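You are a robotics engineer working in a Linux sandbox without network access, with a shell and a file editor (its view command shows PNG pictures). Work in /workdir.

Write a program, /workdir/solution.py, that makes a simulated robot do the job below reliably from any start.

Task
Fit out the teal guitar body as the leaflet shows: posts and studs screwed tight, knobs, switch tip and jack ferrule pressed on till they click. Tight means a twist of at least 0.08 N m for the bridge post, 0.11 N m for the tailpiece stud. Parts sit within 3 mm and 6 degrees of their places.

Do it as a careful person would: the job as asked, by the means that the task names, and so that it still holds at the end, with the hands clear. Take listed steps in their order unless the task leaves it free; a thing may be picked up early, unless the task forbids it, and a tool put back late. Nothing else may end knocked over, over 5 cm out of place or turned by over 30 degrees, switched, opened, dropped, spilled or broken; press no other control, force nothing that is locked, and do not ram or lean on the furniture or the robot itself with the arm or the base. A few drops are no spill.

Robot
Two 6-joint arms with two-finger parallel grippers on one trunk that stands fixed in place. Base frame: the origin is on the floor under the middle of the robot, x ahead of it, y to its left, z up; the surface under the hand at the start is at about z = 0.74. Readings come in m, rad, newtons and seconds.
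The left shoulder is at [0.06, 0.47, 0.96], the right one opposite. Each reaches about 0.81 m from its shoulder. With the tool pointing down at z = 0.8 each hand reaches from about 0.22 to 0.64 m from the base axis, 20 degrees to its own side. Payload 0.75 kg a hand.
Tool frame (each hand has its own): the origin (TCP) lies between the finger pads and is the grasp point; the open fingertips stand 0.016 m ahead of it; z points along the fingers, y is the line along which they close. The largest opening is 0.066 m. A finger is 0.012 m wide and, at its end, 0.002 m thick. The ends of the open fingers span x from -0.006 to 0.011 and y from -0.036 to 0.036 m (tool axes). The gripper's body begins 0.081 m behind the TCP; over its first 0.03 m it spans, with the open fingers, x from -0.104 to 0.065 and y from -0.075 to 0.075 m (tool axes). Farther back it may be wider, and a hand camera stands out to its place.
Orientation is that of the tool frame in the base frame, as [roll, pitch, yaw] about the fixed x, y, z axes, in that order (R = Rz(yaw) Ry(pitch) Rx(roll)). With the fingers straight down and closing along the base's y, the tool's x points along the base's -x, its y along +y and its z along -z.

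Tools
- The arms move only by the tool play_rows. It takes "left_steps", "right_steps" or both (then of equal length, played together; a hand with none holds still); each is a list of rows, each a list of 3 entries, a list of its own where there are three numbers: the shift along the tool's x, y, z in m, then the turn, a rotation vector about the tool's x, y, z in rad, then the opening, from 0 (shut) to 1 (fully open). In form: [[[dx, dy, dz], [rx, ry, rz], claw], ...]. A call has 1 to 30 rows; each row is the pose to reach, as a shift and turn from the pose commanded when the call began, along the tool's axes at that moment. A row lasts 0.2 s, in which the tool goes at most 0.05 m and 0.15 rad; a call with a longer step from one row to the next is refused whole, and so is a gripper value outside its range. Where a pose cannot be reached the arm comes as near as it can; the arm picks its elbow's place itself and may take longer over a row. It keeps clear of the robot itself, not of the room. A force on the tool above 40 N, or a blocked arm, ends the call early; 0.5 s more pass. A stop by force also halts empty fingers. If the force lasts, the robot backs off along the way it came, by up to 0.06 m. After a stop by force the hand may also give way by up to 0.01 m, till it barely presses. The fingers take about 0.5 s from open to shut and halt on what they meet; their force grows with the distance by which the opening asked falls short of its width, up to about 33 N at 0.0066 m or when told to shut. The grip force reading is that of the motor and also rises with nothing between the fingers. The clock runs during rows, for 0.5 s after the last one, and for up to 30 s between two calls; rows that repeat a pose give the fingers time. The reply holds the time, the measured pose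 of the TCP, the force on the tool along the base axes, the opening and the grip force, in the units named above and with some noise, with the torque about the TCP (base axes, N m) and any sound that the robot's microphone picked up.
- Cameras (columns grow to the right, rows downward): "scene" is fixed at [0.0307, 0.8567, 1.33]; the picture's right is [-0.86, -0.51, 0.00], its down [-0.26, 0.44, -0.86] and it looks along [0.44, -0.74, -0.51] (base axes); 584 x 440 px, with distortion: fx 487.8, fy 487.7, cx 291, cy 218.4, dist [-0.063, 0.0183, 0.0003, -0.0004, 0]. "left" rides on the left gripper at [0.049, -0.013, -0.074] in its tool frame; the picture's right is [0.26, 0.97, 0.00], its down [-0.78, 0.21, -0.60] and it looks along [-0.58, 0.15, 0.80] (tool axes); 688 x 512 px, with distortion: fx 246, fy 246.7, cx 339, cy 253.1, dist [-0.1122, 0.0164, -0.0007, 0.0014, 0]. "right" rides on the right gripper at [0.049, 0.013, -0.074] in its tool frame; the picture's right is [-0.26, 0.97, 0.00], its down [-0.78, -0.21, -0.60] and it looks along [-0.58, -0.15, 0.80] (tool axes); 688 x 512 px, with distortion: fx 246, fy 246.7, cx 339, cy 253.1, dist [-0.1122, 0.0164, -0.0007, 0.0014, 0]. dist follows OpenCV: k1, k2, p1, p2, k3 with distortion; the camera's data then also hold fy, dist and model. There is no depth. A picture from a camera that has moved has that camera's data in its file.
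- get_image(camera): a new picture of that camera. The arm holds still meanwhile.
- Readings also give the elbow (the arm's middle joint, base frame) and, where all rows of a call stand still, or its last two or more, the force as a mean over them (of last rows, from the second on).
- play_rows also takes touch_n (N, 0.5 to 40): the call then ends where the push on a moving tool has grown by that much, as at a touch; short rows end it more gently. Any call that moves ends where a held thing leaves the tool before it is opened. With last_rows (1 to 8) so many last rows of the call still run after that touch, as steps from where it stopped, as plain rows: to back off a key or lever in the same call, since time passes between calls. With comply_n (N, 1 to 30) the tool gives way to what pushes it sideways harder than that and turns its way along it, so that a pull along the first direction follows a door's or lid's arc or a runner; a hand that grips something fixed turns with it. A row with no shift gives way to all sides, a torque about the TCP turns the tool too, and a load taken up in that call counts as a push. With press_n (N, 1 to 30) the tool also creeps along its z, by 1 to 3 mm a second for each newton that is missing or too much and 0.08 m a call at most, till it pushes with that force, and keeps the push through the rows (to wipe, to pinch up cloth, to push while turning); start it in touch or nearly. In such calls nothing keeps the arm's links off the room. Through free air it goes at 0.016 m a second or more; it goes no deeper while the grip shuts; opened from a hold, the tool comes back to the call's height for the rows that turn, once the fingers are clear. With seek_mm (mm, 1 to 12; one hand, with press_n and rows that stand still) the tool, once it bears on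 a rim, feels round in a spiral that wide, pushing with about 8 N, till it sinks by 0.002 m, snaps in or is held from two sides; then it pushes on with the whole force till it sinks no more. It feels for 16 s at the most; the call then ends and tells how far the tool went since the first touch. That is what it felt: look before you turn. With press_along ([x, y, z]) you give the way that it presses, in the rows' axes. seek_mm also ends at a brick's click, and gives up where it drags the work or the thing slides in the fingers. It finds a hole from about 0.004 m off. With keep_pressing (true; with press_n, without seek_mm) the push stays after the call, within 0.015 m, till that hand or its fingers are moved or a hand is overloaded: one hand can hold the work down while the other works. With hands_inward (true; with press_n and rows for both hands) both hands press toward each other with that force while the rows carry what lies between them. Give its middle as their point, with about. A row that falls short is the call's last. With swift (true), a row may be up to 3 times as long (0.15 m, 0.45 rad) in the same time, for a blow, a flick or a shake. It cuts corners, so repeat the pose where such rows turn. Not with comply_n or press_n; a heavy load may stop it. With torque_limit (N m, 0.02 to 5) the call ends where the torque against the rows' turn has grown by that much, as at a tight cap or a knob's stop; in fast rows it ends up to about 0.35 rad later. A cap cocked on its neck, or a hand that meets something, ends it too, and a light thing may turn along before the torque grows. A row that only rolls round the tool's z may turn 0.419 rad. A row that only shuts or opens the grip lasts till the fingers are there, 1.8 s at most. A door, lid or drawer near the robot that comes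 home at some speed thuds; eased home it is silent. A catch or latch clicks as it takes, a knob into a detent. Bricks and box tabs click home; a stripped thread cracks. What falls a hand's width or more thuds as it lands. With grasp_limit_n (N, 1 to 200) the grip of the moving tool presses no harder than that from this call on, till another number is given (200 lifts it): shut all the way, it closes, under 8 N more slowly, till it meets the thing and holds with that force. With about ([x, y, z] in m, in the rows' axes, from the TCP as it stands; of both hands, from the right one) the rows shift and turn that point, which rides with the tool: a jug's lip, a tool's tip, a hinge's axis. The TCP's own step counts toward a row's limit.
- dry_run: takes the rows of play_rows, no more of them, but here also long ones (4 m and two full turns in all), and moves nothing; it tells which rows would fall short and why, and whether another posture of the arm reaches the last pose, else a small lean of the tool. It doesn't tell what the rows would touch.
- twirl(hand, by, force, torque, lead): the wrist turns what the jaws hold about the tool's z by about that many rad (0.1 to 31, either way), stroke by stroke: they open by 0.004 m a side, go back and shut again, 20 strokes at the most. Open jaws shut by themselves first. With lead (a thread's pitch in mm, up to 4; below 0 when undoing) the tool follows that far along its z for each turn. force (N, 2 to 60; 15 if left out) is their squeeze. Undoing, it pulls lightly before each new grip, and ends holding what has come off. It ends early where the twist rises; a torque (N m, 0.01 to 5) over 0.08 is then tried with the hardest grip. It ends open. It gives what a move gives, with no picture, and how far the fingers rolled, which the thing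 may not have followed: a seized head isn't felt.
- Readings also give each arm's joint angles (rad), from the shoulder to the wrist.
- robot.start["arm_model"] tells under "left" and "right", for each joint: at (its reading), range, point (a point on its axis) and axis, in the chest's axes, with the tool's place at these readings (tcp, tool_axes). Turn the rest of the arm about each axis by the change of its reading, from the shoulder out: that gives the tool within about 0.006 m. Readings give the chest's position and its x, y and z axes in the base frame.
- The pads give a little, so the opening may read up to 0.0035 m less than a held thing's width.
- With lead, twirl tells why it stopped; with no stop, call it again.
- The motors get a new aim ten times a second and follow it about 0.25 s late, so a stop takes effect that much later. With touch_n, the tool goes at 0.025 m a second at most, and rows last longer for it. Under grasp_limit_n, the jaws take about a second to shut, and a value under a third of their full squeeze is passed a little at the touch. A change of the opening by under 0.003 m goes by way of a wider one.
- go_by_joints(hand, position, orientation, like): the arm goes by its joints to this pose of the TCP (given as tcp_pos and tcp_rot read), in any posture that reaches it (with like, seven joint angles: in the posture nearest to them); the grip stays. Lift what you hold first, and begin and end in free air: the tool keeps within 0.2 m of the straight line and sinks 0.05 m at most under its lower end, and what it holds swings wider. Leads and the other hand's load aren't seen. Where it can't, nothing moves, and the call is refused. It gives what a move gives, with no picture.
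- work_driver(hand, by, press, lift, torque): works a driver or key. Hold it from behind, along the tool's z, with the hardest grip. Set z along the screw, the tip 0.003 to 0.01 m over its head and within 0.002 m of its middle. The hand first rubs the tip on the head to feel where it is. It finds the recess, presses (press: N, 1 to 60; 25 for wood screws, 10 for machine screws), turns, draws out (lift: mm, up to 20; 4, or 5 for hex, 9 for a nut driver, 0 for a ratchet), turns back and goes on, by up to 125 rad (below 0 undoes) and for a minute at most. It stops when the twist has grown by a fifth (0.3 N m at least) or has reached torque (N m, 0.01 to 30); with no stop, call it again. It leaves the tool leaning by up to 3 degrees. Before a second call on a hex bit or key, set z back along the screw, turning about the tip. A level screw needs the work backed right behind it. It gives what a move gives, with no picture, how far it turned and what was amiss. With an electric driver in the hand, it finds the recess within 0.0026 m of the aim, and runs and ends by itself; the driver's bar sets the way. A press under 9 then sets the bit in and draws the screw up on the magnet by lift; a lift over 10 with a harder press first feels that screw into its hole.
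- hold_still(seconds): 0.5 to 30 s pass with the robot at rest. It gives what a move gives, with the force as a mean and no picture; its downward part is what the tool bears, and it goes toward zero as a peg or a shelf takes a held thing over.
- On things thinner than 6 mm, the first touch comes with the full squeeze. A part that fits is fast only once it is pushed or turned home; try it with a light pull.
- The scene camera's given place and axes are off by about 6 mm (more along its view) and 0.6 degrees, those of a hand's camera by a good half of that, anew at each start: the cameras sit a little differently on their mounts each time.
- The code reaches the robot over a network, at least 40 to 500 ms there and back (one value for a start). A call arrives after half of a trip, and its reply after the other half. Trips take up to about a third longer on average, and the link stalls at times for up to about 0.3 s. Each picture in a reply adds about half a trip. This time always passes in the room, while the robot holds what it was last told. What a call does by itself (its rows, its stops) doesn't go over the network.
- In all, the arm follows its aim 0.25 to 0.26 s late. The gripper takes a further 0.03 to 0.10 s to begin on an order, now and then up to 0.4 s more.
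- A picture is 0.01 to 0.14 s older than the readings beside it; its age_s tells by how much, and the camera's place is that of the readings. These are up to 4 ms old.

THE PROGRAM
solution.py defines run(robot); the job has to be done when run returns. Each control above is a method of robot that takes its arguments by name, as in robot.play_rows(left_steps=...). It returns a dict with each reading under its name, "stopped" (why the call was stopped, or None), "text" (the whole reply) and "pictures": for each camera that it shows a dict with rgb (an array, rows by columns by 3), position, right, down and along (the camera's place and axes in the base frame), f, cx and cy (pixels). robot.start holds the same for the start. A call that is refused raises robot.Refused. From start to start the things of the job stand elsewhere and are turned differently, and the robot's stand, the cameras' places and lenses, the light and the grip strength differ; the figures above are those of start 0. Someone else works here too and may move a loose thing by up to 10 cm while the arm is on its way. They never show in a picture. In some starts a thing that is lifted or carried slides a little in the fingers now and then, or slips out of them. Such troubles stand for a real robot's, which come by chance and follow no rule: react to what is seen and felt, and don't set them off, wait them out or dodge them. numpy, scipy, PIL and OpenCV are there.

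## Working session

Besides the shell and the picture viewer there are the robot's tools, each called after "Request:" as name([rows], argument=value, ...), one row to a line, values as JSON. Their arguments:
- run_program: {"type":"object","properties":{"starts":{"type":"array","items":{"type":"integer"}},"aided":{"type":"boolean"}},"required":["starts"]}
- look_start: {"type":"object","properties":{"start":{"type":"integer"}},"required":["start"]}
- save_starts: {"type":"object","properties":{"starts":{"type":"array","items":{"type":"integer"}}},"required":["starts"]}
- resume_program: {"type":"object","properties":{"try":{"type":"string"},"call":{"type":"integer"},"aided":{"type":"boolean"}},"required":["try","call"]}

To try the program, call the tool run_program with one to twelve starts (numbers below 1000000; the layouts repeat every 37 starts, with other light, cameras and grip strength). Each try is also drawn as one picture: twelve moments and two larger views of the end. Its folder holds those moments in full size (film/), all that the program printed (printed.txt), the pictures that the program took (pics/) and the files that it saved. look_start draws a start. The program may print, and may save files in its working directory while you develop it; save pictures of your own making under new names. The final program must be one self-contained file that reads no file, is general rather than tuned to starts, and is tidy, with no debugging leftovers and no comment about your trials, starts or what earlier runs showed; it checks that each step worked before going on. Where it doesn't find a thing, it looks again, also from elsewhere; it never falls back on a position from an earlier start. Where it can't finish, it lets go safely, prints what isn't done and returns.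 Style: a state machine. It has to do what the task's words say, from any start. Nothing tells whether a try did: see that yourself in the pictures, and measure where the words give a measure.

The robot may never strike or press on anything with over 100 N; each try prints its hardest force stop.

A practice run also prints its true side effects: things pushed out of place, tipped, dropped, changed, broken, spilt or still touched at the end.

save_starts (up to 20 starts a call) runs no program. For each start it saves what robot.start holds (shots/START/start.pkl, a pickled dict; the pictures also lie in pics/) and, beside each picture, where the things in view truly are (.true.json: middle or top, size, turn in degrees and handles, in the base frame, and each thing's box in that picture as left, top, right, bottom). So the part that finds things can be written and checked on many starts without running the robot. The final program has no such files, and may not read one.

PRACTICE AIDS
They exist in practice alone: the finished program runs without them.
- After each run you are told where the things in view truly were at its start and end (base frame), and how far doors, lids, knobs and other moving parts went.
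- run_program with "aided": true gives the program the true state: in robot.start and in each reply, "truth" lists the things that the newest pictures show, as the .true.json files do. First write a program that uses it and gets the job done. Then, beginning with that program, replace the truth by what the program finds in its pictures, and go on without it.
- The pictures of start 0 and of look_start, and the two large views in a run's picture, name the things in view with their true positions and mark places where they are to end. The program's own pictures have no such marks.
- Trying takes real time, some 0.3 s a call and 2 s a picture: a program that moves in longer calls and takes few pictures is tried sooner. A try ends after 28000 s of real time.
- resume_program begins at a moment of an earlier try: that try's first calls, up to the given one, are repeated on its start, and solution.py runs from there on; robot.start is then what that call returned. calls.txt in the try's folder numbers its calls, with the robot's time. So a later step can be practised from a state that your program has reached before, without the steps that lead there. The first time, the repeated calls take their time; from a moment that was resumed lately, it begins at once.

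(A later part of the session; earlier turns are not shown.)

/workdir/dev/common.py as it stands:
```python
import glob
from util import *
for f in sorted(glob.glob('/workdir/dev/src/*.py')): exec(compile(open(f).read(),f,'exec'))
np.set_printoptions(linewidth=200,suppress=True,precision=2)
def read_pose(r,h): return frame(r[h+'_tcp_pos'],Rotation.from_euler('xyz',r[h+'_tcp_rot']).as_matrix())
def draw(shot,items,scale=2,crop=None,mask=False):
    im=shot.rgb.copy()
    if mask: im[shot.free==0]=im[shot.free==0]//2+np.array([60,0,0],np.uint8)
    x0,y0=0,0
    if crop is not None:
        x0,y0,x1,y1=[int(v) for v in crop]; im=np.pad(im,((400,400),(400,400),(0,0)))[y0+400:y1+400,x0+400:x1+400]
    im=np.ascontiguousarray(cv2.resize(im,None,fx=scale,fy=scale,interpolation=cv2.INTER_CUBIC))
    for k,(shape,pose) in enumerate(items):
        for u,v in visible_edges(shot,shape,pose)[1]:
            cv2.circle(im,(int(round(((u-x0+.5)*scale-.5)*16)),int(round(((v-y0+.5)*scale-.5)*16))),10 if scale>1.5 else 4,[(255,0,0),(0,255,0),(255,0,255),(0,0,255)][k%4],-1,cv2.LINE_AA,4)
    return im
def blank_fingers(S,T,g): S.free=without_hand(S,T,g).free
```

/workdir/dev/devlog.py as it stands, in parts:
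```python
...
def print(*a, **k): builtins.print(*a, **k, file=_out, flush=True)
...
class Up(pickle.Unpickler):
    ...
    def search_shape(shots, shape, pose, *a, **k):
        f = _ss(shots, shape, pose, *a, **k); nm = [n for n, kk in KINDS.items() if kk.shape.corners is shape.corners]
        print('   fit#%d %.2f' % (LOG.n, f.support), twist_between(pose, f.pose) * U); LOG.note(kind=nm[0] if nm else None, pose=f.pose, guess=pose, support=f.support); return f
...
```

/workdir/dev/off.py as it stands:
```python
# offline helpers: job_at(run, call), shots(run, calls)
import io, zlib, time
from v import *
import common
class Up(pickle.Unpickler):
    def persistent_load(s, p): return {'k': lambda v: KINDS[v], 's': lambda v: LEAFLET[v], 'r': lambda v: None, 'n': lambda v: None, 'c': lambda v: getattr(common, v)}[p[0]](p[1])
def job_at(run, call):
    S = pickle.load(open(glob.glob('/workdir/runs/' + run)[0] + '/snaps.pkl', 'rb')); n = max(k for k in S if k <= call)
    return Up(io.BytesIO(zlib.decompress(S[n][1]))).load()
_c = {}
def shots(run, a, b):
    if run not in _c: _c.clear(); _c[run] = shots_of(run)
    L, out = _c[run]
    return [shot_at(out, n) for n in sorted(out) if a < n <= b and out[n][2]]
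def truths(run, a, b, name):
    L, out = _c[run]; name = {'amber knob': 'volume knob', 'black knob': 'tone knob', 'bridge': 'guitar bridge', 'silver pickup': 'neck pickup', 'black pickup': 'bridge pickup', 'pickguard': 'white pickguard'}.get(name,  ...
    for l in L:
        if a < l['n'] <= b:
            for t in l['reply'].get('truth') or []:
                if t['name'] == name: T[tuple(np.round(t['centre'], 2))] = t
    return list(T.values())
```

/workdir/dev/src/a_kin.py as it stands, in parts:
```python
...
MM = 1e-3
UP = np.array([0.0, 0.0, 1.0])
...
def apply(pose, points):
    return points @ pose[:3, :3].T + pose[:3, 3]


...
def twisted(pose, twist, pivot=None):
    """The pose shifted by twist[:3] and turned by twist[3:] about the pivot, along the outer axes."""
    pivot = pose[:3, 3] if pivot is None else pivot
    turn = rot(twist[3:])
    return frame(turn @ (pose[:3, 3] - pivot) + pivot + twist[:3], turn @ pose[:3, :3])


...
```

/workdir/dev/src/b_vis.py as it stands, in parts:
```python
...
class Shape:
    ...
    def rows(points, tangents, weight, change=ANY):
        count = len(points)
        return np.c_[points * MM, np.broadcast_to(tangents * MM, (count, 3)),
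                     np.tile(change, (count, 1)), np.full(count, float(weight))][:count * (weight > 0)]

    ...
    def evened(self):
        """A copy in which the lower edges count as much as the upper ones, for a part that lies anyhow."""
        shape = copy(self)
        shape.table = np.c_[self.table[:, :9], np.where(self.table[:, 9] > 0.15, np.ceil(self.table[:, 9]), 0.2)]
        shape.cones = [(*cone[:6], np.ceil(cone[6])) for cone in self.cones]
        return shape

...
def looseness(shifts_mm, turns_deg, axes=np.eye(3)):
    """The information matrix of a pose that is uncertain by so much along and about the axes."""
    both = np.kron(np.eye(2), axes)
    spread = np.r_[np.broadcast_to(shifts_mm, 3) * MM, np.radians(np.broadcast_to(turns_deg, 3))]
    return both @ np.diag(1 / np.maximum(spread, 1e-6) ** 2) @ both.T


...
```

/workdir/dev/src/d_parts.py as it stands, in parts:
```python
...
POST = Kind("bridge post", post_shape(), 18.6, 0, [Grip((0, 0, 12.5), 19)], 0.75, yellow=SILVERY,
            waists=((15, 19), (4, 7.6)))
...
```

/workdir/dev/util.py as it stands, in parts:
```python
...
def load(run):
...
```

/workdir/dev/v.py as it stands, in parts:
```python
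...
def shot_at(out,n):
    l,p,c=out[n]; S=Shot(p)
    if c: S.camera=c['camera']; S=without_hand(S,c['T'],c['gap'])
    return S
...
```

```bash
cd /workdir/dev; python3 s.py 036_start179 | cut -c1-900; python3 s.py 036_start164 | cut -c1-1500; python3 s.py 036_start167 | cut -c1-900
```

```text
== 036_start179
survey -post -stud body [467.7 76.8 785. -90.1]
0 #46 R0f D L8>f> I V82,83,
1 #85 S#85 SC:e5/0.46t57=t126 R28>> I V21,67,47,70,
0 #142 R! 25.2 T!0.19 T!0.21 V91,92,
1 #199 R V76,79, R V77,80, R V76,79, R V76,80, R V75,79, R V77,84, R V77,82, R V80,82, R V75,80, R V77,80, | The bridge post is in its place but could not be made fast. W | calls 533 pics 57 sim 1371 wall 1265 cpu 110 mem 292 left [1, 2, 3, 4, 5, 6, 7, 8, 9, 10, 11, 12, 13, 14, 15, 16, 17]
== 036_start164
survey -tip body [462. -18.9 785. -89.6]
0 #46 R16>> I V76,78,
1 #66 R4> I V81,81,
0 #84 R~~~! 24.6 T0.59! 27.4 T0.59! 28.2 T!0.49 T!0.50 V80,80,
1 #361 R! 25.3 T!0.38 T!0.08 V84,85,
2 #412 R24> I> I> I V78,78,
3 #461 R28> I V73,80,
4 #481 R12> I V89,90,
3 #502 R {#608 row 5 (left hand): the arm was blocked (hand on something outside);M}~~~~~~~~~~~~ V07,15,23,13,14,18,07,12,16, S#761 SC:e10/0.67t178=t180 S#791 SC:e11/0.47t17=t0 R16(f08) If {F40#850} S#855 SC:e10/0.46t2=t0 L12(f06) I> {SLIP#906} S#907 SC:e12/0.50t2=t0 L8(f08) I> {SLIP#956} S#957 SC:e10/0.46t7=t0 L8(f07) I> {SLIP#1008} S#1009 SC:e11/0.48t2=t0 L8(f05) I> {SLIP#1060} S#1061 SC:e12/0.49t1=t0 L8(f09) I> {SLIP#1113} S#1114 SC:e12/0.49t2=t0 L8(f07) I>> {F40#1165} S#1170 SC:e11/0.48t9=t0 L8(f07) I>> {F40#1223} S#1228 SC:e12/0.50t1=t0 L8(f10) I>> {F40#1279} S#1284 SC:e12/0.50t1=t0 L8(f08) I>> {SLIP#1339} S#1340 SC:e11/0.47t1=t0 L8(f10) I>> {F40#1395} S#1400 SC:e12/0.51t6=t0 L8(f09) I>> {F40#1453} S#1458 SC:e11/0.48t2=t0 L8(f07) I>> {F40#1509}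 S#1514 SC:e11/0.48t1=t0 L8(f09) I>> {F40#1567} S#1572(cal37.8) SC:e12/0.50t2=t0 L12 I V58,56,
3 #1621 L144(c40.6)(f19) S#1623 W | calls 1625 pics 179 sim 2970 wall 3630 cpu 1233 mem 327 left [3, 4, 5, 6, 7, 8, 9, 10, 11, 12, 13, 14, 15, 16, 17]
== 036_start167
survey -tip body [466.3 22.3 785. -90.5]
0 #46 R32>(cal1.9) I V72,73,
1 #65 R12> I V85,86,
0 #85 R(cal4.8)! 27.3 T0.58! 27.9 T!0.15 T!0.27 V76,80,
1 #246 R! 25.2 T!0.19 T!0.21 V90,90,
2 #287 R0f(cal4.7)f D L0>(cal4.0)> I V81,81,
3 #337 R0(cal2.3)f D L8> I V84,83,
4 #374 R20> I(stir5)>> I(stir4) V74,77, S#408 SC:yaw=t0 SC:e11/0.47t16=t0 L11 I V57,67,54,55,
3 #478 R! 37.5 T!0.07 T!0.03 V87,88,
4 #531 R! 38.3 T!0.15 T!0.18 V88,90,
5 #575 R24>(cal2.6) I V85,86,
6 #596 R8> I(stir4) V73,73,
7 #617 R0> I V71,72,
8 #637 R28f D R8> I V79,79,
9 #675 R4> I V83,83,
10 #693 L16> I V70,71,
11 #714 L0> I*p V84,85,
12 #740 L0f D R4> I V88,88,
13 #781 S#781 S#800 S#817 S#834 S#851 S#868 SC:e4/0.51t62 L96(c87.0) S#909 S#926 SC:no SC:no S#969 S#986 S#1003 SC:no S#1033 SC:e5/0.51t44 R96(c49.6)~ S#1075 SC:e5/0.49t39 R88(c50.2) S#1114 SC:e5/0.50t42 R88(c40.4) S#1155 SC:e5/0.50t40 R88(c59.1) S#1201 SC:e5/0.56t42 R96(c88.5)(f49) S#1240 SC:e5/0.52t28 R80(c95.0) {#1276 right hand out of reach, approached as far as the arm can: row 1 (row 1: joint 2 at its end } {#1278 right hand out of reach, approached as far as the arm can: row 5 (row 5: joint 2 at its end } {#1280 right hand out of reach, approached as far as the arm can: row 5 (row 5: joint 2 at its end } {#1282 right hand out of reach, approached as far as the arm can: row 4 (row 4: joint 2 at its end } {#1284 right hand out of reach, approached as far as the arm can: row 5 (row 5: joint 2 at its end } {#1286 right hand out of reach, approached as far as the arm can: row 4 (row 4:
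```

```bash
cd /workdir/dev; awk '/^STEP 3 .*#461/,/ SEARCH #761/' /workdir/runs/036_start164/out.txt | grep -v "cal#\|travel" | cut -c1-170 | awk 'NR<=48 || /roll|!#|settled|RUN|VERIFY/' | head -90
```

```text
STEP 3 tailpiece stud #461 t698
 PLAN #461 t698
   plan right cost 3.6 gcost 0.0 lean 28 seats 1 [-2.2 -1.3 22.3] places 18 width 17
 APPROACH #461 t698
   fit#464 0.95 [-0.3 -0.2 -0.4 -0.2 -0.1 -0. ]
 TAKE #464 t706
    sink[9.] [1.3 1.  9.  0.2] F [-1  0  3]
    sink[4.] [ 0.6 -0.1  4.9 -0.3] F [1 0 3]
    sink[0.2] [-0.6 -0.7  0.4 -0.2] F [0 0 2]
    settled#467 True
    gap 15.9 6.7
    gap 15.5 22.9
 CARRY #469 t713
   dest 1 [501.6  29.1 773.2] tilt 0 lean 28 cost 2.1 stretch 0.583
   fit#472 0.91 [-0.6 -0.1 -0.5 -0.3  1.1 -0. ]
   inspect True [-0.7 -0.6  0.   0.  -0.   0.7]
 INSERT #472 t720
    sink[9.6] [ 1.1 -0.3 12.7 -0.2] F [1 1 2]
    sink[6.6] [-0.3 -2.   3.3  0.1] F [ -8 -12   1]
    stir[4.6 1.9 1.1 1. ] [-0.3  0.6 -1.3 -0.1] F [3 2 1]
    stir[-1.3 -4.3  1.1  2.5] [-0.3  0.2 -5.1 -0.2] F [-2 -3  8]
 VERIFY #479 t730
   fit#481 0.73 [-0.5  1.  -2.1  1.2  0.8 -0.5]
   fit#481 0.80 [-1.2  1.2 -4.7  1.5  2.2  0. ]
STEP 4 tailpiece stud #481 t731
 PLAN #481 t731
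   plan right cost 1.0 gcost 0.0 lean 12 seats 1 [-1.1  0.  21. ] places 18 width 17
 APPROACH #481 t731
   fit#483 0.78 [-0.2  0.6  0.2 -0.1 -0.2 -0. ]
 TAKE #483 t739
    sink[9.] [ 2.4 -0.2  9.8  0.2] F [2 0 3]
    sink[4.] [-0.  -0.3  4.5 -0.2] F [0 1 2]
    sink[0.2] [-1.3 -0.3 -0.5 -0.2] F [-2  0  2]
    sink[0.2] [-1.3 -0.3 -0.5 -0.2] F [-2  1  3]
    sink[0.2] [ 0.1  0.3 -0.7  0.3] F [1 0 0]
    settled#488 True
    gap 16.3 6.3
    gap 15.5 23.2
 CARRY #490 t747
   dest 1 [419.4  27.9 773.2] tilt 0 lean 12 cost 0.8 stretch 0.580
   fit#493 0.86 [ 0.1 -0.   0.2 -0.1 -0.   0.1]
   inspect True [ 0.  -0.3 -0.  -0.  -0.  -0.2]
 INSERT #493 t755
    sink[9.6] [ 0.3  0.2 11.2  0.3] F [1 3 2]
    sink[6.6] [-0.4 -1.7  4.8 -0.2] F [ -7 -12   0]
    stir[4.6 1.9 1.1 1. ] [-0.2  0.1 -1.4 -0.2] F [3 5 1]
    stir[-1.4 -4.3  1.1  2.5] [-0.5 -0.1 -5.6 -0.1] F [3 4 8]
 VERIFY #500 t765
 RUN_DOWN #506 t774
    settled#512 True
    roll#514 1.35 True [ 6.9  0.6 -5.6] tip [ 0.8 -0.2 -2.3] lvl -4.0 gap 16.3 lag 13.7 T 0.05 Fz 3 yaw -12 tilt 0 foot 780
    roll#515 -1.33 True [ 0.3  0.3 -6.7] tip [ 0.3  0.2 -2.4] lvl -4.3 gap 25.5 lag -9.5 T 0.01 Fz 0 yaw -12 tilt 0 foot 780
 RUN_DOWN #515 t786
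    roll#516 1.35 True [ 6.6  0.9 -6. ] tip [ 0.4  0.1 -2.5] lvl -4.3 gap 16.3 lag 11.0 T 0.03 Fz 0 yaw -94 tilt 0 foot 780
    roll#517 -1.33 True [ 0.7  0.3 -6.6] tip [ 0.5  0.1 -2.1] lvl -4.5 gap 25.5 lag -5.7 T -0.01 Fz 0 yaw -94 tilt 0 foot 780
 RUN_DOWN #517 t790
    roll#518 1.35 True [ 6.8  0.7 -6.3] tip [ 0.5  0.  -2.6] lvl -4.5 gap 16.6 lag 14.3 T 0.01 Fz -1 yaw -164 tilt 0 foot 780
    roll#519 -1.33 True [ 0.1  0.1 -5.1] tip [-0.  -0.1 -0.3] lvl -4.8 gap 25.5 lag -2.2 T 0.00 Fz 0 yaw -164 tilt 0 foot 780
 RUN_DOWN #519 t794
    roll#520 1.35 True [ 6.9 -0.6 -4.3] tip [ 0.4 -1.2 -0.4] lvl -4.8 gap 16.3 lag 8.2 T 0.04 Fz 1 yaw 114 tilt 0 foot 779
    roll#521 -1.34 True [ 1.1 -1.2 -3.4] tip [ 0.8 -1.3  1.7] lvl -5.1 gap 25.2 lag -7.4 T -0.04 Fz 0 yaw 114 tilt 0 foot 779
 RUN_DOWN #521 t799
    settled#522 True
    roll#524 1.35 True [ 6.4  0.6 -6.2] tip [ 0.2 -0.2 -1.9] lvl -5.1 gap 16.6 lag 5.5 T 0.03 Fz 0 yaw 39 tilt 0 foot 779
    roll#525 -1.35 True [-0.7  0.6 -8.7] tip [-0.6  0.5 -3.3] lvl -5.3 gap 25.5 lag -8.6 T -0.02 Fz -1 yaw 39 tilt 0 foot 779
 RUN_DOWN #525 t805
    roll#526 1.35 True [ 6.4  1.4 -7.7] tip [ 0.2  0.5 -3.1] lvl -5.3 gap 16.3 lag 12.0 T 0.00 Fz 0 yaw -37 tilt 0 foot 779
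    roll#527 -1.33 True [ 0.8  0.3 -8.1] tip [ 0.7  0.3 -2.5] lvl -5.6 gap 25.2 lag -2.8 T -0.05 Fz 0 yaw -38 tilt 0 foot 779
 RUN_DOWN #527 t809
    roll#528 1.35 True [ 6.6  1.4 -7. ] tip [ 0.3  0.6 -2.1] lvl -5.6 gap 16.6 lag 8.3 T 0.02 Fz 1 yaw -115 tilt 0 foot 779
    roll#529 -1.34 True [ 0.9  1.2 -8.3] tip [ 0.8  1.  -2.4] lvl -5.9 gap 25.5 lag -6.6 T -0.01 Fz 0 yaw -115 tilt 0 foot 779
 RUN_DOWN #529 t813
    roll#530 1.35 True [ 6.5  0.2 -6.2] tip [ 0.2 -0.5 -1.1] lvl -5.9 gap 16.3 lag 10.4 T 0.04 Fz 0 yaw 170 tilt 0 foot 778
    roll#531 -1.33 True [-0.2  0.4 -7.6] tip [-0.4  0.2 -1.5] lvl -6.1 gap 25.2 lag -5.3 T 0.01 Fz 0 yaw 170 tilt 0 foot 778
 RUN_DOWN #531 t816
    roll#532 1.35 True [ 6.6  1.  -6.8] tip [ 0.2  0.3 -1.5] lvl -6.1 gap 16.6 lag 8.0 T 0.01 Fz 0 yaw 95 tilt 0 foot 778
    roll#533 -1.34 True [ 0.6  0.5 -7.5] tip [ 0.4  0.2 -1.1] lvl -6.4 gap 25.5 lag -3.7 T 0.01 Fz 0 yaw 95 tilt 0 foot 778
 RUN_DOWN #533 t820
    roll#534 1.35 True [ 6.7  0.4 -6. ] tip [ 0.2 -0.3 -0.5] lvl -6.4 gap 16.3 lag 10.3 T -0.01 Fz 0 yaw 19 tilt 0 foot 778
    roll#535 -1.33 True [ 0.5 -0.  -6.8] tip [ 0.2 -0.3 -0.1] lvl -6.7 gap 25.2 lag -12.6 T -0.02 Fz -1 yaw 19 tilt 0 foot 778
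 RUN_DOWN #535 t824
    roll#536 1.35 True [ 6.4  1.2 -7.5] tip [-0.1  0.6 -1.7] lvl -6.7 gap 16.6 lag 11.9 T 0.04 Fz 1 yaw -56 tilt 0 foot 778
    roll#537 -1.33 True [ 1.2  0.7 -7.3] tip [ 0.8  0.3 -0.4] lvl -6.9 gap 25.5 lag -6.3 T 0.00 Fz 0 yaw -56 tilt 0 foot 778
 RUN_DOWN #537 t828
    roll#538 1.35 True [ 6.7 -0.5 -6.5] tip [ 0.1 -1.  -0.4] lvl -6.9 gap 16.3 lag 9.2 T 0.01 Fz 0 yaw -133 tilt 0 foot 777
    roll#539 -1.33 True [-0.2  1.1 -9.1] tip [-0.6  0.6 -1.9] lvl -7.2 gap 25.2 lag -8.9 T -0.02 Fz 0 yaw -133 tilt 0 foot 777
 RUN_DOWN #539 t832
    roll#540 1.35 True [ 6.7  0.9 -6.9] tip [ 0.1  0.4 -0.5] lvl -7.2 gap 16.3 lag 14.5 T 0.02 Fz 0 yaw 156 tilt 0 foot 777
    roll#541 -1.33 True [-0.5  2.  -9.3] tip [-0.9  1.4 -1.9] lvl -7.5 gap 25.5 lag -6.7 T 0.02 Fz 0 yaw 156 tilt 0 foot 777
 RUN_DOWN #541 t836
```

```bash
cd /workdir/dev; python3 v.py 036_start164 481,502,504,753,757,823 0.66 3
```

```text
(no output)
```

View /tmp/a.png

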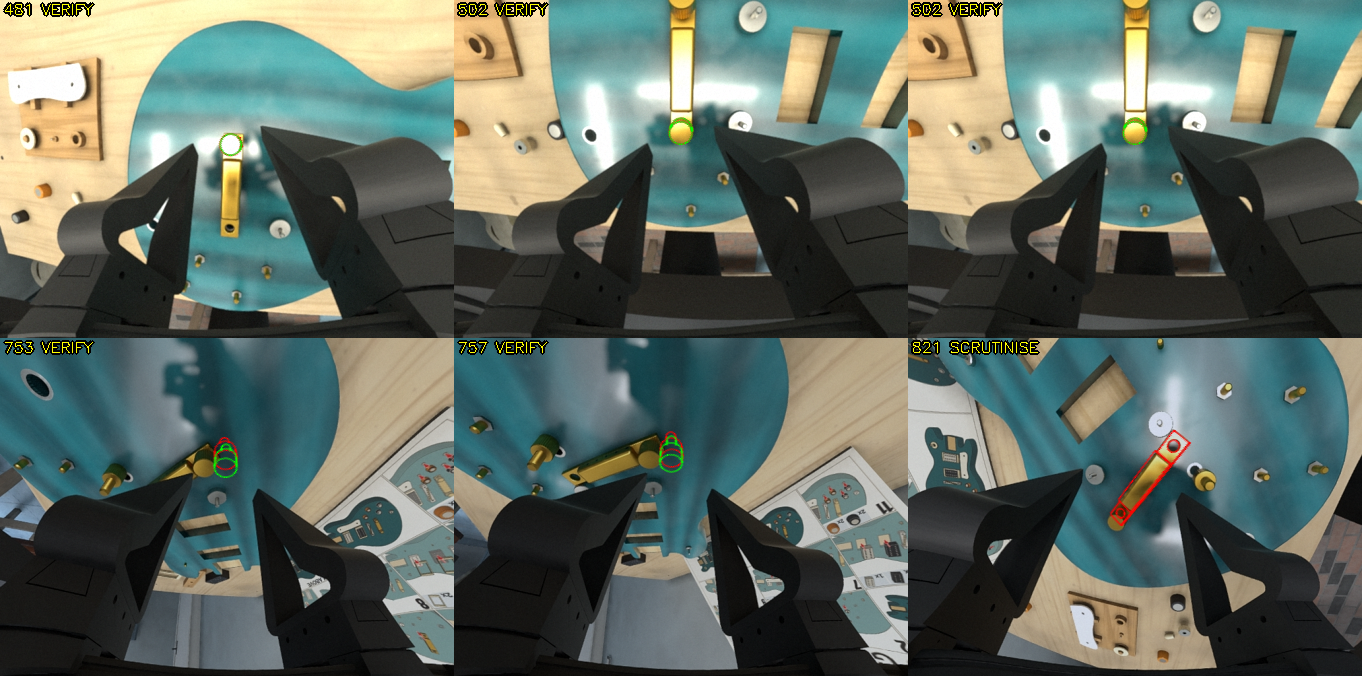

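```bash
cd /workdir/dev; awk '/roll#58[0-9]/,/ SEARCH #761/' /workdir/runs/036_start164/out.txt | grep -v "travel" | cut -c1-150 | head -64; grep -c . /dev/null; awk '/^STEP 0 .*#84/,/^STEP 1 /' /workdir/runs/036_start164/out.txt | grep -B14 -m1 "False" | cut -c1-150
```

```text
    roll#582 -1.34 True [ 2.8  1.5 -4. ] tip [2.7 1.6 5. ] lvl -9.1 gap 25.5 lag -6.1 T -0.02 Fz -2 yaw 57 tilt 0 foot 775
 RUN_DOWN #582 t890
    sink[-6.4] [ 1.9 -0.2 -5.4 -0.3] F [-2  3  1]
    sink[-9.7] [ -1.6   1.  -11.8   0.3] F [-10  11   1]
    sink[-9.7] [ -1.2   0.2 -10.7  -0.1] F [-11  11   0]
    sink[-9.7] [ -0.2  -0.7 -10.4  -0.1] F [-8  9  1]
    settled#586 True
    sink[-10.4  -3. ] [ 0.8 -1.7 -9.  -0.1] F [-7  8  0]
    roll#588 1.35 True [ 6.3 -2.6 -8.8] tip [ 0.1 -3.1 -0.5] lvl -9.1 gap 16.3 lag 6.4 T 0.04 Fz 2 yaw -17 tilt 0 foot 775
    roll#589 -1.34 True [ 1.9 -3.7 -6.3] tip [ 1.7 -3.4  3. ] lvl -9.3 gap 25.2 lag -5.3 T 0.00 Fz 0 yaw -18 tilt 0 foot 775
 RUN_DOWN #589 t900
    sink[-9.9] [ 1.3 -2.5 -9.1 -0.1] F [ 2 -2  2]
    sink[-9.9] [ -1.5   0.3 -11.3   0.2] F [-8  9  0]
    sink[-9.9] [ -1.5   0.2 -11.3   0.2] F [-2  0  0]
    sink[-9.9] [ 0.2  0.7 -9.6 -0.1] F [-10  12   1]
    settled#593 True
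    sink[-10.6  -3. ] [ 1.4 -0.5 -9.6 -0.1] F [ 1 -2  0]
    roll#595 1.35 True [ 6.1 -1.7 -8.7] tip [-0.2 -2.3 -0.1] lvl -9.3 gap 16.3 lag 7.9 T 0.03 Fz 0 yaw -96 tilt 0 foot 775
    roll#596 -1.34 True [ 2.7 -1.7 -8.5] tip [ 2.4 -1.5  1.1] lvl -9.6 gap 25.2 lag -8.2 T 0.03 Fz 0 yaw -96 tilt 0 foot 775
 RUN_DOWN #596 t909
    sink[-10.] [ 1.7 -0.4 -9.1 -0.3] F [-1  1  0]
    sink[-10.] [-0.1 -0.8 -9.  -0.3] F [-7  8  1]
    settled#598 True
    sink[-10.7  -3. ] [ 1.4 -1.3 -5.7  0. ] F [-10  12   0]
    sink[-10.] [ 1.8 -1.9 -6.2  0. ] F [ 3 -2  2]
    sink[-10.] [ 0.1 -0.4 -8.9  0.1] F [ 2 -3  2]
    settled#601 True
    sink[-10.7  -3. ] [ 0.3 -0.6 -7.4  0.1] F [ 2 -2  1]
    roll#603 1.35 True [ 5.7 -0.  -7.5] tip [-0.5 -0.8  1.3] lvl -9.6 gap 15.9 lag 5.0 T 0.00 Fz 1 yaw -163 tilt 0 foot 775
    roll#604 -1.34 True [ -0.6   1.3 -11.8] tip [-0.6  1.1 -1.9] lvl -9.9 gap 25.2 lag -10.6 T 0.02 Fz 0 yaw -163 tilt 0 foot 775
 RUN_DOWN #604 t919
    roll#605 1.35 True [ 5.5  0.7 -8.9] tip [-0.7 -0.1  0.2] lvl -9.9 gap 16.3 lag 6.0 T -0.02 Fz 0 yaw 115 tilt 0 foot 774
    roll#606 -1.33 True [-0.4  0.3 -9.4] tip [-0.4  0.2  0.8] lvl -10.1 gap 25.2 lag -5.6 T 0.03 Fz 1 yaw 115 tilt 0 foot 774
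 RUN_DOWN #606 t923
    roll#607 1.35 True [  6.1   0.2 -10.2] tip [-0.2 -0.5 -0.8] lvl -10.1 gap 16.3 lag 6.3 T 0.04 Fz 3 yaw 46 tilt 0 foot 774
   !#608 play_rows: stopped in row 5 (left hand): the arm was blocked (hand on something outside);M
    roll#609 -1.34 False [-14.5  -8.8 -14.2] tip [-16.8 -10.8  -4. ] lvl -10.4 gap 25.2 lag -1.9 T 0.01 Fz -1 yaw 46 tilt 0 foot 774
 RUN_DOWN #609 t928
    sink[-10.4] [-15.7 -12.9 -10.2  -1.7] F [-6  4  1]
    sink[-10.4] [-10.9 -12.3 -11.3  -1.4] F [-10   4   0]
    sink[-10.4] [-10.9 -12.1 -11.4  -1.4] F [-11   5  -1]
    sink[-10.4] [-10.9 -12.1 -11.4  -1.4] F [-11   6  -2]
    sink[-10.4] [-10.9 -12.  -11.2  -1.5] F [-10   5  -2]
    sink[-10.4] [-10.9 -12.1 -11.2  -1.5] F [  5 -11   0]
    sink[-10.4] [-10.9 -12.1 -11.2  -1.5] F [  3 -10   1]
    sink[-10.4] [-10.9 -12.1 -11.2  -1.5] F [ 2 -8  1]
    sink[-10.4] [-10.9 -12.1 -11.2  -1.5] F [ 2 -8  0]
    sink[-10.4] [-10.9 -12.  -11.2  -1.5] F [ 1 -7 -1]
    settled#620 False
    sink[-11.1  -3. ] [-10.9 -12.1 -11.1  -1.5] F [-1 -6 -4]
    sink[-10.4] [-10.6 -12.1 -11.8  -1.3] F [ 1 -8 -1]
    sink[-10.4] [-10.6 -11.9 -11.8  -1.3] F [ 0 -6 -2]
    sink[-10.4] [-10.7 -11.8 -11.8  -1.3] F [-1 -6 -4]
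    sink[-10.4] [-10.8 -11.8 -11.7  -1.3] F [ 0 -6 -4]
    sink[-10.4] [-10.9 -11.8 -11.7  -1.3] F [ 2 -8 -4]
    sink[-10.4] [-11.  -11.7 -11.6  -1.3] F [ 1 -8 -3]
    sink[-10.4] [-11.  -11.7 -11.6  -1.3] F [ 1 -8 -3]
    sink[-10.4] [-11.1 -11.8 -11.5  -1.4] F [ 1 -8 -3]
    sink[-10.4] [-11.1 -11.8 -11.5  -1.4] F [ 2 -8 -2]
    sink[-10.4] [-11.1 -11.6 -11.4  -1.4] F [ 1 -9 -4]
    settled#631 False
    sink[-11.1  -3. ] [-11.5 -11.  -10.5  -1.5] F [-4 -2 -4]
    sink[-10.4] [-11.3 -11.4 -10.5  -1.6] F [  7 -15   1]
    sink[-10.4] [-11.3 -11.4 -10.5  -1.6] F [  6 -15   1]
0
    sink[-10.5  -3. ] [-0.4  1.9 -9.9 -0.2] F [8 6 7]
    roll#182 1.15 True [ 0.7  4.  -9.2] tip [1.7 0.5 0.2] lvl -9.8 gap 18.9 lag 5.3 T 0.01 Fz 3 yaw 148 tilt 0 foot 774
    roll#183 -1.13 True [-3.9  4.  -9.9] tip [-3.4  3.6  0.2] lvl -10.1 gap 28.1 lag -15.3 T 0.01 Fz 0 yaw 173 tilt 0 foot 775
 RUN_DOWN #183 t287
    sink[-9.9] [-3.7  4.3 -9.8 -0.3] F [-5 -5  4]
    sink[-9.9] [-3.6  4.3 -9.8  0.1] F [-5 -4  7]
    sink[-9.9] [-3.5  4.1 -9.8  0.4] F [-4 -4  6]
    sink[-9.9] [-3.2  3.9 -9.6  0.3] F [4 8 7]
    sink[-9.9] [-2.7  2.5 -9.5  0.4] F [-10  -8   5]
    sink[-9.9] [-2.3  2.1 -9.4  0.4] F [-7 -4  7]
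    sink[-9.9] [-1.   1.6 -9.3  0.4] F [2 3 5]
    sink[-9.9] [ 0.2  2.2 -9.3  0.4] F [ 1  4 10]
    sink[-9.9] [ 0.3  2.2 -9.3  0.4] F [1 3 9]
    sink[-9.9] [ 0.4  2.2 -9.3  0.4] F [ 5  8 10]
    settled#193 False
```

```bash
cd /workdir/dev; python3 - <<'E'
import pickle,numpy as np
np.set_printoptions(precision=4,suppress=True,linewidth=200)
L=pickle.load(open('/workdir/runs/036_start164/log.pkl','rb'))
for l in L:
    if 605<=l['n']<=611 or l['n'] in (620,640,700,745):
        r=l['reply']; print(l['n'],l['name'],'%.1f'%r['time'],r['left_tcp_pos'],r['left_joint angles'],r['left_finger_gap'],r['left_contact_force'],r.get('heard'))
        print('     ',[(t['name'][-4:],np.round(t['centre'],3).tolist(),round(t['yaw']),round(t['tilt'])) for t in r.get('truth') or [] if 'tail' in t['name'] or 'post' in t['name']])
    if l['n']==608: print(l['reply']['text'][:260]); print(l['args']['left_steps'][:2],len(l['args']['left_steps']))
E
grep -l "arm was blocked" /workdir/runs/0[23]*/out.txt; awk '/settled#631/,/ SEARCH #761/' /workdir/runs/036_start164/out.txt | grep -v sink | cut -c1-150 | head -24
```

```text
605 play_rows 921.0 [0.4983, 0.0192, 0.8178] [0.812, 1.038, 0.0, 0.693, -0.044, 1.189, -0.7] 0.0163 [-7.2, 5.4, 0.1] None
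      [('iece', [0.46, 0.024, 0.79], -90, 0), ('post', [0.498, -0.023, 0.788], 129, 0), ('stud', [0.42, 0.025, 0.796], -105, 0), ('post', [0.424, -0.023, 0.788], 166, 0), ('stud', [0.502, 0.025, 0.79], 115, 0)]
606 play_rows 922.8 [0.4988, 0.0196, 0.8181] [0.812, 1.04, 0.0, 0.689, -0.045, 1.19, 0.623] 0.0252 [2.9, -2.4, 1.2] None
      [('iece', [0.46, 0.024, 0.79], -90, 0), ('post', [0.498, -0.023, 0.788], 129, 0), ('stud', [0.42, 0.025, 0.796], -105, 0), ('post', [0.424, -0.023, 0.788], 166, 0), ('stud', [0.502, 0.025, 0.79], 115, 0)]
607 play_rows 925.0 [0.4987, 0.0188, 0.8165] [0.812, 1.038, 0.0, 0.698, -0.042, 1.182, -0.716] 0.0163 [8.7, -11.1, 3.7] None
      [('iece', [0.46, 0.024, 0.79], -90, 0), ('post', [0.498, -0.023, 0.788], 129, 0), ('stud', [0.42, 0.025, 0.796], -105, 0), ('post', [0.424, -0.023, 0.788], 166, 0), ('stud', [0.502, 0.025, 0.79], 46, 0)]
608 play_rows 926.9 [0.4829, 0.0083, 0.8122] [0.845, 1.042, 0.0, 0.707, -0.052, 1.183, 0.094] 0.0259 [1.3, -6.0, -0.1] None
      [('iece', [0.463, -0.027, 0.79], -34, 0), ('post', [0.512, -0.033, 0.788], 165, 0), ('stud', [0.413, -0.035, 0.799], 130, 180), ('post', [0.452, -0.077, 0.788], -158, 0), ('stud', [0.486, 0.008, 0.79], 92, 0)]
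time: 926.9
left_tcp_pos: [0.4829, 0.0083, 0.8122]
left_tcp_rot: [3.11, 0.215, 2.375]
left_contact_force: [1.3, -6.0, -0.1]
left_wrist_torque: [-0.23, 0.03, -0.01]
left_finger_gap: 0.0259
left_grip_force: 2.2
left_joint angles: [0.845, 1.042, 0.0, 0.707, -0.05
[[[0.0, 0.0, 0.0], [0.0, 0.0, 0.0], 0.3787878787878788], [[0.0, 0.0, 0.0], [-0.0, -0.0, -0.3347847839243312], 0.3787878787878788]] 5
609 go_by_joints 927.8 [0.4822, 0.0083, 0.8132] [0.846, 1.042, 0.0, 0.702, -0.054, 1.192, 0.098] 0.0252 [-6.9, 9.5, -1.7] None
      [('iece', [0.463, -0.027, 0.79], -34, 0), ('post', [0.512, -0.033, 0.788], 165, 0), ('stud', [0.413, -0.035, 0.799], 130, 180), ('post', [0.452, -0.077, 0.788], -158, 0), ('stud', [0.486, 0.008, 0.79], 87, 0)]
610 play_rows 929.1 [0.4818, 0.0092, 0.8197] [0.846, 1.04, 0.0, 0.681, -0.056, 1.223, 0.098] 0.0252 [0.4, -0.7, -4.7] None
      [('iece', [0.463, -0.027, 0.79], -34, 0), ('post', [0.512, -0.033, 0.788], 165, 0), ('stud', [0.413, -0.035, 0.799], 130, 180), ('post', [0.452, -0.077, 0.788], -158, 0), ('stud', [0.486, 0.008, 0.79], 87, 0)]
611 play_rows 931.6 [0.4837, 0.0066, 0.8173] [0.841, 1.04, 0.0, 0.691, -0.038, 1.194, 0.649] 0.0259 [-6.2, 3.5, 0.9] None
      [('iece', [0.463, -0.027, 0.79], -34, 0), ('post', [0.512, -0.033, 0.788], 165, 0), ('stud', [0.413, -0.035, 0.799], 130, 180), ('post', [0.452, -0.077, 0.788], -158, 0), ('stud', [0.486, 0.008, 0.79], 88, 0)]
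620 play_rows 939.2 [0.4869, 0.0063, 0.8167] [0.852, 1.042, 0.0, 0.693, -0.084, 1.178, 0.67] 0.0266 [0.7, -6.6, -1.4] None
      [('iece', [0.463, -0.027, 0.79], -34, 0), ('post', [0.512, -0.033, 0.788], 165, 0), ('stud', [0.413, -0.035, 0.799], 130, 180), ('post', [0.452, -0.077, 0.788], -158, 0), ('stud', [0.486, 0.008, 0.79], 97, 0)]
640 play_rows 955.8 [0.4865, 0.007, 0.8174] [0.852, 1.037, 0.0, 0.702, -0.086, 1.178, 0.67] 0.0266 [5.3, -13.2, -0.6] None
      [('iece', [0.463, -0.026, 0.79], -34, 0), ('post', [0.512, -0.032, 0.788], 165, 0), ('stud', [0.413, -0.034, 0.799], 130, 180), ('post', [0.452, -0.076, 0.788], -158, 0), ('stud', [0.486, 0.009, 0.79], 95, 0)]
700 play_rows 1009.4 [0.4902, 0.0082, 0.8177] [0.846, 1.04, 0.0, 0.693, -0.087, 1.176, 0.675] 0.0255 [2.0, -7.9, 1.7] None
      [('iece', [0.465, -0.024, 0.79], -35, 0), ('post', [0.513, -0.03, 0.788], 164, 0), ('stud', [0.415, -0.032, 0.799], 130, 180), ('post', [0.454, -0.074, 0.788], -158, 0), ('stud', [0.488, 0.011, 0.79], 93, 0)]
745 play_rows 1055.0 [0.5064, 0.0223, 0.8154] [0.792, 1.045, 0.0, 0.689, -0.016, 1.171, 0.637] 0.0248 [8.6, -5.9, 3.0] None
      [('iece', [0.466, -0.02, 0.79], -35, 0), ('post', [0.514, -0.027, 0.788], 164, 0), ('stud', [0.415, -0.028, 0.799], 130, 180), ('post', [0.454, -0.07, 0.788], -158, 0), ('stud', [0.489, 0.014, 0.79], 99, 0)]
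/workdir/runs/021_start7/out.txt
/workdir/runs/022_start14/out.txt
/workdir/runs/036_start164/out.txt
    settled#631 False
    settled#642 False
    settled#653 False
    roll#655 1.35 True [ -8.4 -18.4  -7.9] tip [-15.6 -19.3   1.5] lvl -10.4 gap 16.3 lag -34.2 T 0.02 Fz 3 yaw 21 tilt 0 foot 774
    roll#656 -1.34 True [ -8.3 -10.1 -11.3] tip [ -9.2 -10.8  -0.7] lvl -10.7 gap 25.5 lag -37.3 T -0.01 Fz 0 yaw 94 tilt 0 foot 774
 RUN_DOWN #656 t973
    settled#666 False
    settled#677 False
    settled#688 False
    settled#699 False
    roll#701 1.35 True [ -6.4 -15.   -9.1] tip [-13.5 -16.    0.6] lvl -10.7 gap 16.3 lag -23.5 T 0.10 Fz 5 yaw 19 tilt 0 foot 774
    roll#702 -1.34 True [ -5.6  -6.8 -11.2] tip [-6.5 -7.6 -0.3] lvl -10.9 gap 25.9 lag -32.1 T -0.02 Fz 0 yaw 93 tilt 0 foot 774
 RUN_DOWN #702 t1014
    settled#712 False
    settled#723 False
    settled#734 False
    settled#747 False
    roll#749 1.35 True [  3.4  -4.2 -10.3] tip [-5.2 -7.4  0.1] lvl -10.9 gap 0.0 lag 15.3 T 0.02 Fz 0 yaw 115 tilt 0 foot 774
 VERIFY #751 t1064
   fit#753 0.07 [-0.3 -2.   0.1 -0.  -0.   0.2]
   fit#753 0.15 [-0.8 -0.7 -1.3 -1.7 -0.4 -0.9]
   fit#753 0.23 [ 1.6 -3.6  3.6 -0.7 -3.2  3.6]
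   fit#757 0.13 [ 2.5  0.6  0.1  0.  -0.1  0.2]
   fit#757 0.14 [-0.8 -0.9  0.6  0.2 -0.2 -0. ]
```

```bash
cd /workdir/dev; cat > t36.py <<'E'
import pickle,glob,numpy as np
from scipy.spatial.transform import Rotation as R
np.set_printoptions(precision=1,suppress=True,linewidth=200)
D={}
for d in sorted(glob.glob('/workdir/runs/026*')+glob.glob('/workdir/runs/027*')+glob.glob('/workdir/runs/036*')):
    L=pickle.load(open(d+'/log.pkl','rb'))
    for l in L:
        if l['tag'] not in('RUN_DOWN','TIGHTEN') or l['name']!='play_rows' or l['args'].get('grasp_limit_n')!=200: continue
        h='left' if 'left_steps' in l['args'] else 'right'; rows=l['args'][h+'_steps']
        if len(rows)<2 or rows[-1][1][2]>-.4: continue
        lean=np.degrees(np.arccos(-R.from_euler('xyz',l['before'][h+'_tcp_rot']).as_matrix()[2,2]))
        far=np.hypot(l['before'][h+'_tcp_pos'][0]-.06,abs(l['before'][h+'_tcp_pos'][1]-(.47 if h=='left' else -.47)))
        D.setdefault((far>.6,far>.617,abs(rows[1][1][2])>.16),[]).append(1e3*(l['reply'][h+'_tcp_pos'][2]-l['before'][h+'_tcp_pos'][2]))
for k in sorted(D): print([int(x) for x in k],len(D[k]),np.percentile(D[k],[0,1,5,25,50,75,95,100]))
E
python3 t36.py; awk '/ SEARCH #85/,/^STEP 0 .*#142/' /workdir/runs/036_start179/out.txt | grep -v "cal#\|travel\|sink" | cut -c1-170;  awk '/^STEP 1 .*#199/,0' /workdir/runs/036_start179/out.txt | grep -v "cal#\|travel\|sink" | head -9 | cut -c1-170; grep "weigh#1[0-9][0-9]" /workdir/runs/034_start142/out.txt | head -2; python3 v.py 036_start179 102,107,111,115,140,142 0.66 3
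```

```text
[0, 0, 0] 279 [-3.5 -2.8 -1.5 -0.4  0.   0.4  1.6  4.9]
[0, 0, 1] 575 [-3.8 -2.3 -1.4 -0.2  0.2  0.7  2.6  7.3]
[1, 0, 1] 5 [-0.7 -0.6  0.   3.   3.3  4.2  5.1  5.3]
[1, 1, 0] 122 [-3.2 -3.2 -2.3  0.1  2.2  3.7  6.5  8.4]
[1, 1, 1] 403 [-4.7 -3.5 -2.1 -0.8  0.2  1.6  3.7  6.1]
 SEARCH #85 t182
   weigh#104 e8/0.56(453,-337,750)t123 e7/0.52(454,-337,751)t55 e5/0.46(454,-338,746)t23 yaw -159 tilt 126 foot 731
 SCRUTINISE #104 t206
   weigh#117 e5/0.46(454,-337,750)t57 e6/0.48(453,-336,751)t123 yaw -159 tilt 126 foot 731
 PLAN #117 t243
   plan right cost 3.1 gcost 0.0 lean 28 seats 1 [ 2.6  0.  14.6] places 18 width 19
 APPROACH #117 t243
   fit#119 0.50 [ 0.1  0.1  0.   0.7 -0.3  1. ]
 TAKE #119 t250
    settled#123 True
    gap 18.9 6.1
    gap 18.5 19.6
 CARRY #125 t261
   dest 1 [430.9  77.  773.7] tilt 0 lean 28 cost 1.5 stretch 0.566
   fit#127 0.53 [ 2.7  4.9 -0.9  8.  -2.9 -1.3]
   inspect True [-4.2 -0.   3.3 -0.7 -8.3  1.8]
   dest 1 [430.9  77.  773.7] tilt 0 lean 20 cost 2.5 stretch 0.592
   fit#129 0.56 [ 2.4  2.9 -2.6  1.4 -2.6  1.8]
   inspect True [ 0.   0.1  0.   0.   0.  -0.4]
 INSERT #129 t269
    stir[ 0.  -2.7  1.1  1. ] [-0.2  1.2 -3.9  0. ] F [3 3 2]
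    stir[-3.9 -6.3  1.1  2.5] [-0.5  0.3 -8.5 -0.1] F [ -7 -10   2]
 VERIFY #136 t282
   fit#138 0.21 [-0.8 -1.  -1.4 -1.6 -0.2 -0.9]
   fit#138 0.67 [-1.5  0.5 -5.9  6.6 -0.3 -5.2]
   fit#142 0.47 [-2.4 -0.8 -3.5  1.4  0.7 -0.5]
   fit#142 0.70 [-1.2  0.1 -6.   5.4 -1.  -5. ]
STEP 0 bridge post #142 t289
STEP 1 bridge post #199 t428
 REACH_SCREW #199 t428
 RUN_DOWN #201 t431
    settled#204 True
    roll#206 5.40 True [-1.1  1.1 -8.4] tip [-1.   0.9 -2.4] lvl -6.0 gap 18.7 lag 3.7 T 0.00 Fz 1 yaw 179 tilt 180 foot 773
    roll#207 -5.39 True [-0.8  1.  -8.9] tip [-0.7  0.8 -1.8] lvl -7.1 gap 27.5 lag -6.9 T -0.01 Fz 1 yaw 179 tilt 180 foot 773
 RUN_DOWN #207 t447
    roll#208 5.40 True [-0.4  0.7 -9.2] tip [-0.4  0.6 -2.1] lvl -7.1 gap 18.5 lag 3.6 T -0.06 Fz 1 yaw -121 tilt 180 foot 773
    roll#209 -5.39 True [-1.4  1.2 -9.3] tip [-1.3  1.1 -1.1] lvl -8.1 gap 27.5 lag -5.3 T 0.01 Fz 0 yaw -121 tilt 180 foot 773
   weigh#145 e8/0.58(453,-337,751)t54 e9/0.62(452,-337,750)t124 e5/0.46(453,-337,749)t19 yaw -159 tilt 126 foot 731
   weigh#158 e8/0.58(452,-336,750)t124 e7/0.54(453,-337,749)t56 yaw -159 tilt 126 foot 731
```

View /tmp/a.png

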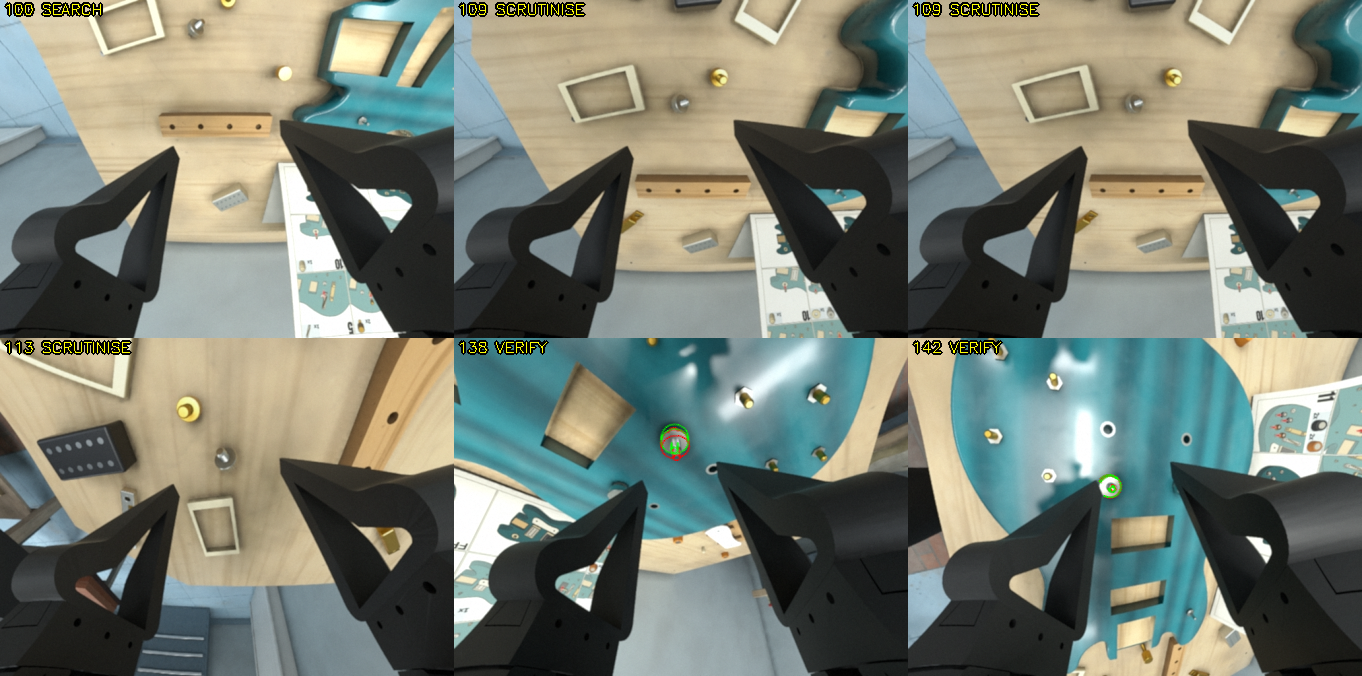

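```bash
cd /workdir/dev; cat > t37.py <<'E'
from off import *
import off,re
flip=twisted(np.eye(4),np.eye(6)[4]*np.pi,15.05*MM*UP)
for run in sys.argv[1:]:
    shots(run,0,1); L,out=off._c[run]; res=[]
    for l in L:
        N=[x for x in l['notes'] if x.get('kind')=='bridge post']
        if N and l['tag'] in('VERIFY','CARRY','APPROACH') and l['n'] in out:
            S=[shot_at(out,l['n'])]; p=N[-1]['pose']; sh=POST.shape.evened(); c=apply(p,15*MM*UP)
            a,b=[search_shape(S,sh,q,looseness((1,1,1.5),4),1,6,c) for q in (p,p@flip)]
            res.append('%s%d:%+d'%(l['tag'][0],100*a.support,100*(a.support-b.support)))
    print(run[:3],run.split('start')[1],' '.join(res),flush=True)
E
python3 t37.py 036_start179 036_start151 036_start152 036_start158 036_start161 036_start164 036_start167 034_start142 &
python3 s.py 036_start167 | tail -1 | sed 's/{[^}]*}//g' | cut -c330-1100; grep "weigh#" /workdir/runs/036_start167/out.txt | awk -F'#' '$2+0>781' | cut -c1-130 | head -12; python3 v.py 036_start167 8,11,14,788,792,800 0.66 3; wait
```

```text
96 SC:e5/0.53t41 R96(c162.7)(f46)                              ~ S#1392 SC:e4/0.49t57 R104(c144.3)               ~ S#1459 SC:e5/0.54t46 L48(cinf) S#1489 SC:e5/0.54t44 R96(c119.1)(f45) S#1529 SC:no S#1559 W | calls 1561 pics 231 sim 2942 wall 2777 cpu 511 mem 290 left [13, 14, 15, 16, 17]
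   weigh#800  
   weigh#817  
   weigh#834  
   weigh#851  
   weigh#868  
   weigh#885 e4/0.55(702,111,755)t42 e3/0.50(703,111,755)t92 
   weigh#898 e4/0.51(701,110,758)t62 
   weigh#926  
   weigh#943 e7/0.70(732,75,788)t14 e4/0.52(710,37,748)t73 
   weigh#956  
   weigh#969  
   weigh#986  
036 179 A64:+8 C63:+10 A76:+14 C58:+15 C69:+22 C76:+27 V67:+12 A50:+2 C43:-22 C46:-10 V59:-5 V82:-6 V84:+16 V70:-4 V69:-5 V71:-7 V69:-10 V73:-4 V77:-2 V72:-7 V76:-3 V73:-6 V71:-7
036 151 A2:+0 A62:+12 C73:+25 V69:+14 A58:+16 C41:-3 A63:+15 C63:+21 C67:+26 V64:+11 V65:+10 V73:+12 V80:+13
036 152 A85:+16 C70:+19 A73:+12 C68:+19 C65:+20 V60:+10 A74:+12 C64:+16 V66:+14 V86:+22 V76:+16
036 158 A69:+11 C68:+11 A70:+8 C60:+14 C57:+14 V61:+9 A69:+15 C61:+21 V65:+10 V84:+8 V80:+18
036 161 A75:+11 C79:+16 C75:+15 A81:+14 C73:+19 C81:+22 C69:+24 V66:+9 A78:+17 C71:+28 C69:+24 V72:+12 V86:+17 V79:+15
036 164 A77:+19 C67:+17 C70:+23 V67:+10 A69:+6 C73:+21 V69:+10 V72:+14 V75:+8
036 167 A66:+13 C79:+31 V58:+11 A66:+7 C71:+27 V78:+17 V68:+8 V79:+16
034 142 A65:+7 C68:+15 A81:+17 C64:+20 C58:+21 A79:+15 C67:+19 C65:+20 C56:+12 A75:+13 C65:+21 V65:+8 A59:+4 C61:+13 A62:+14 C66:+25 V62:+9 V86:+14 V75:+18
```

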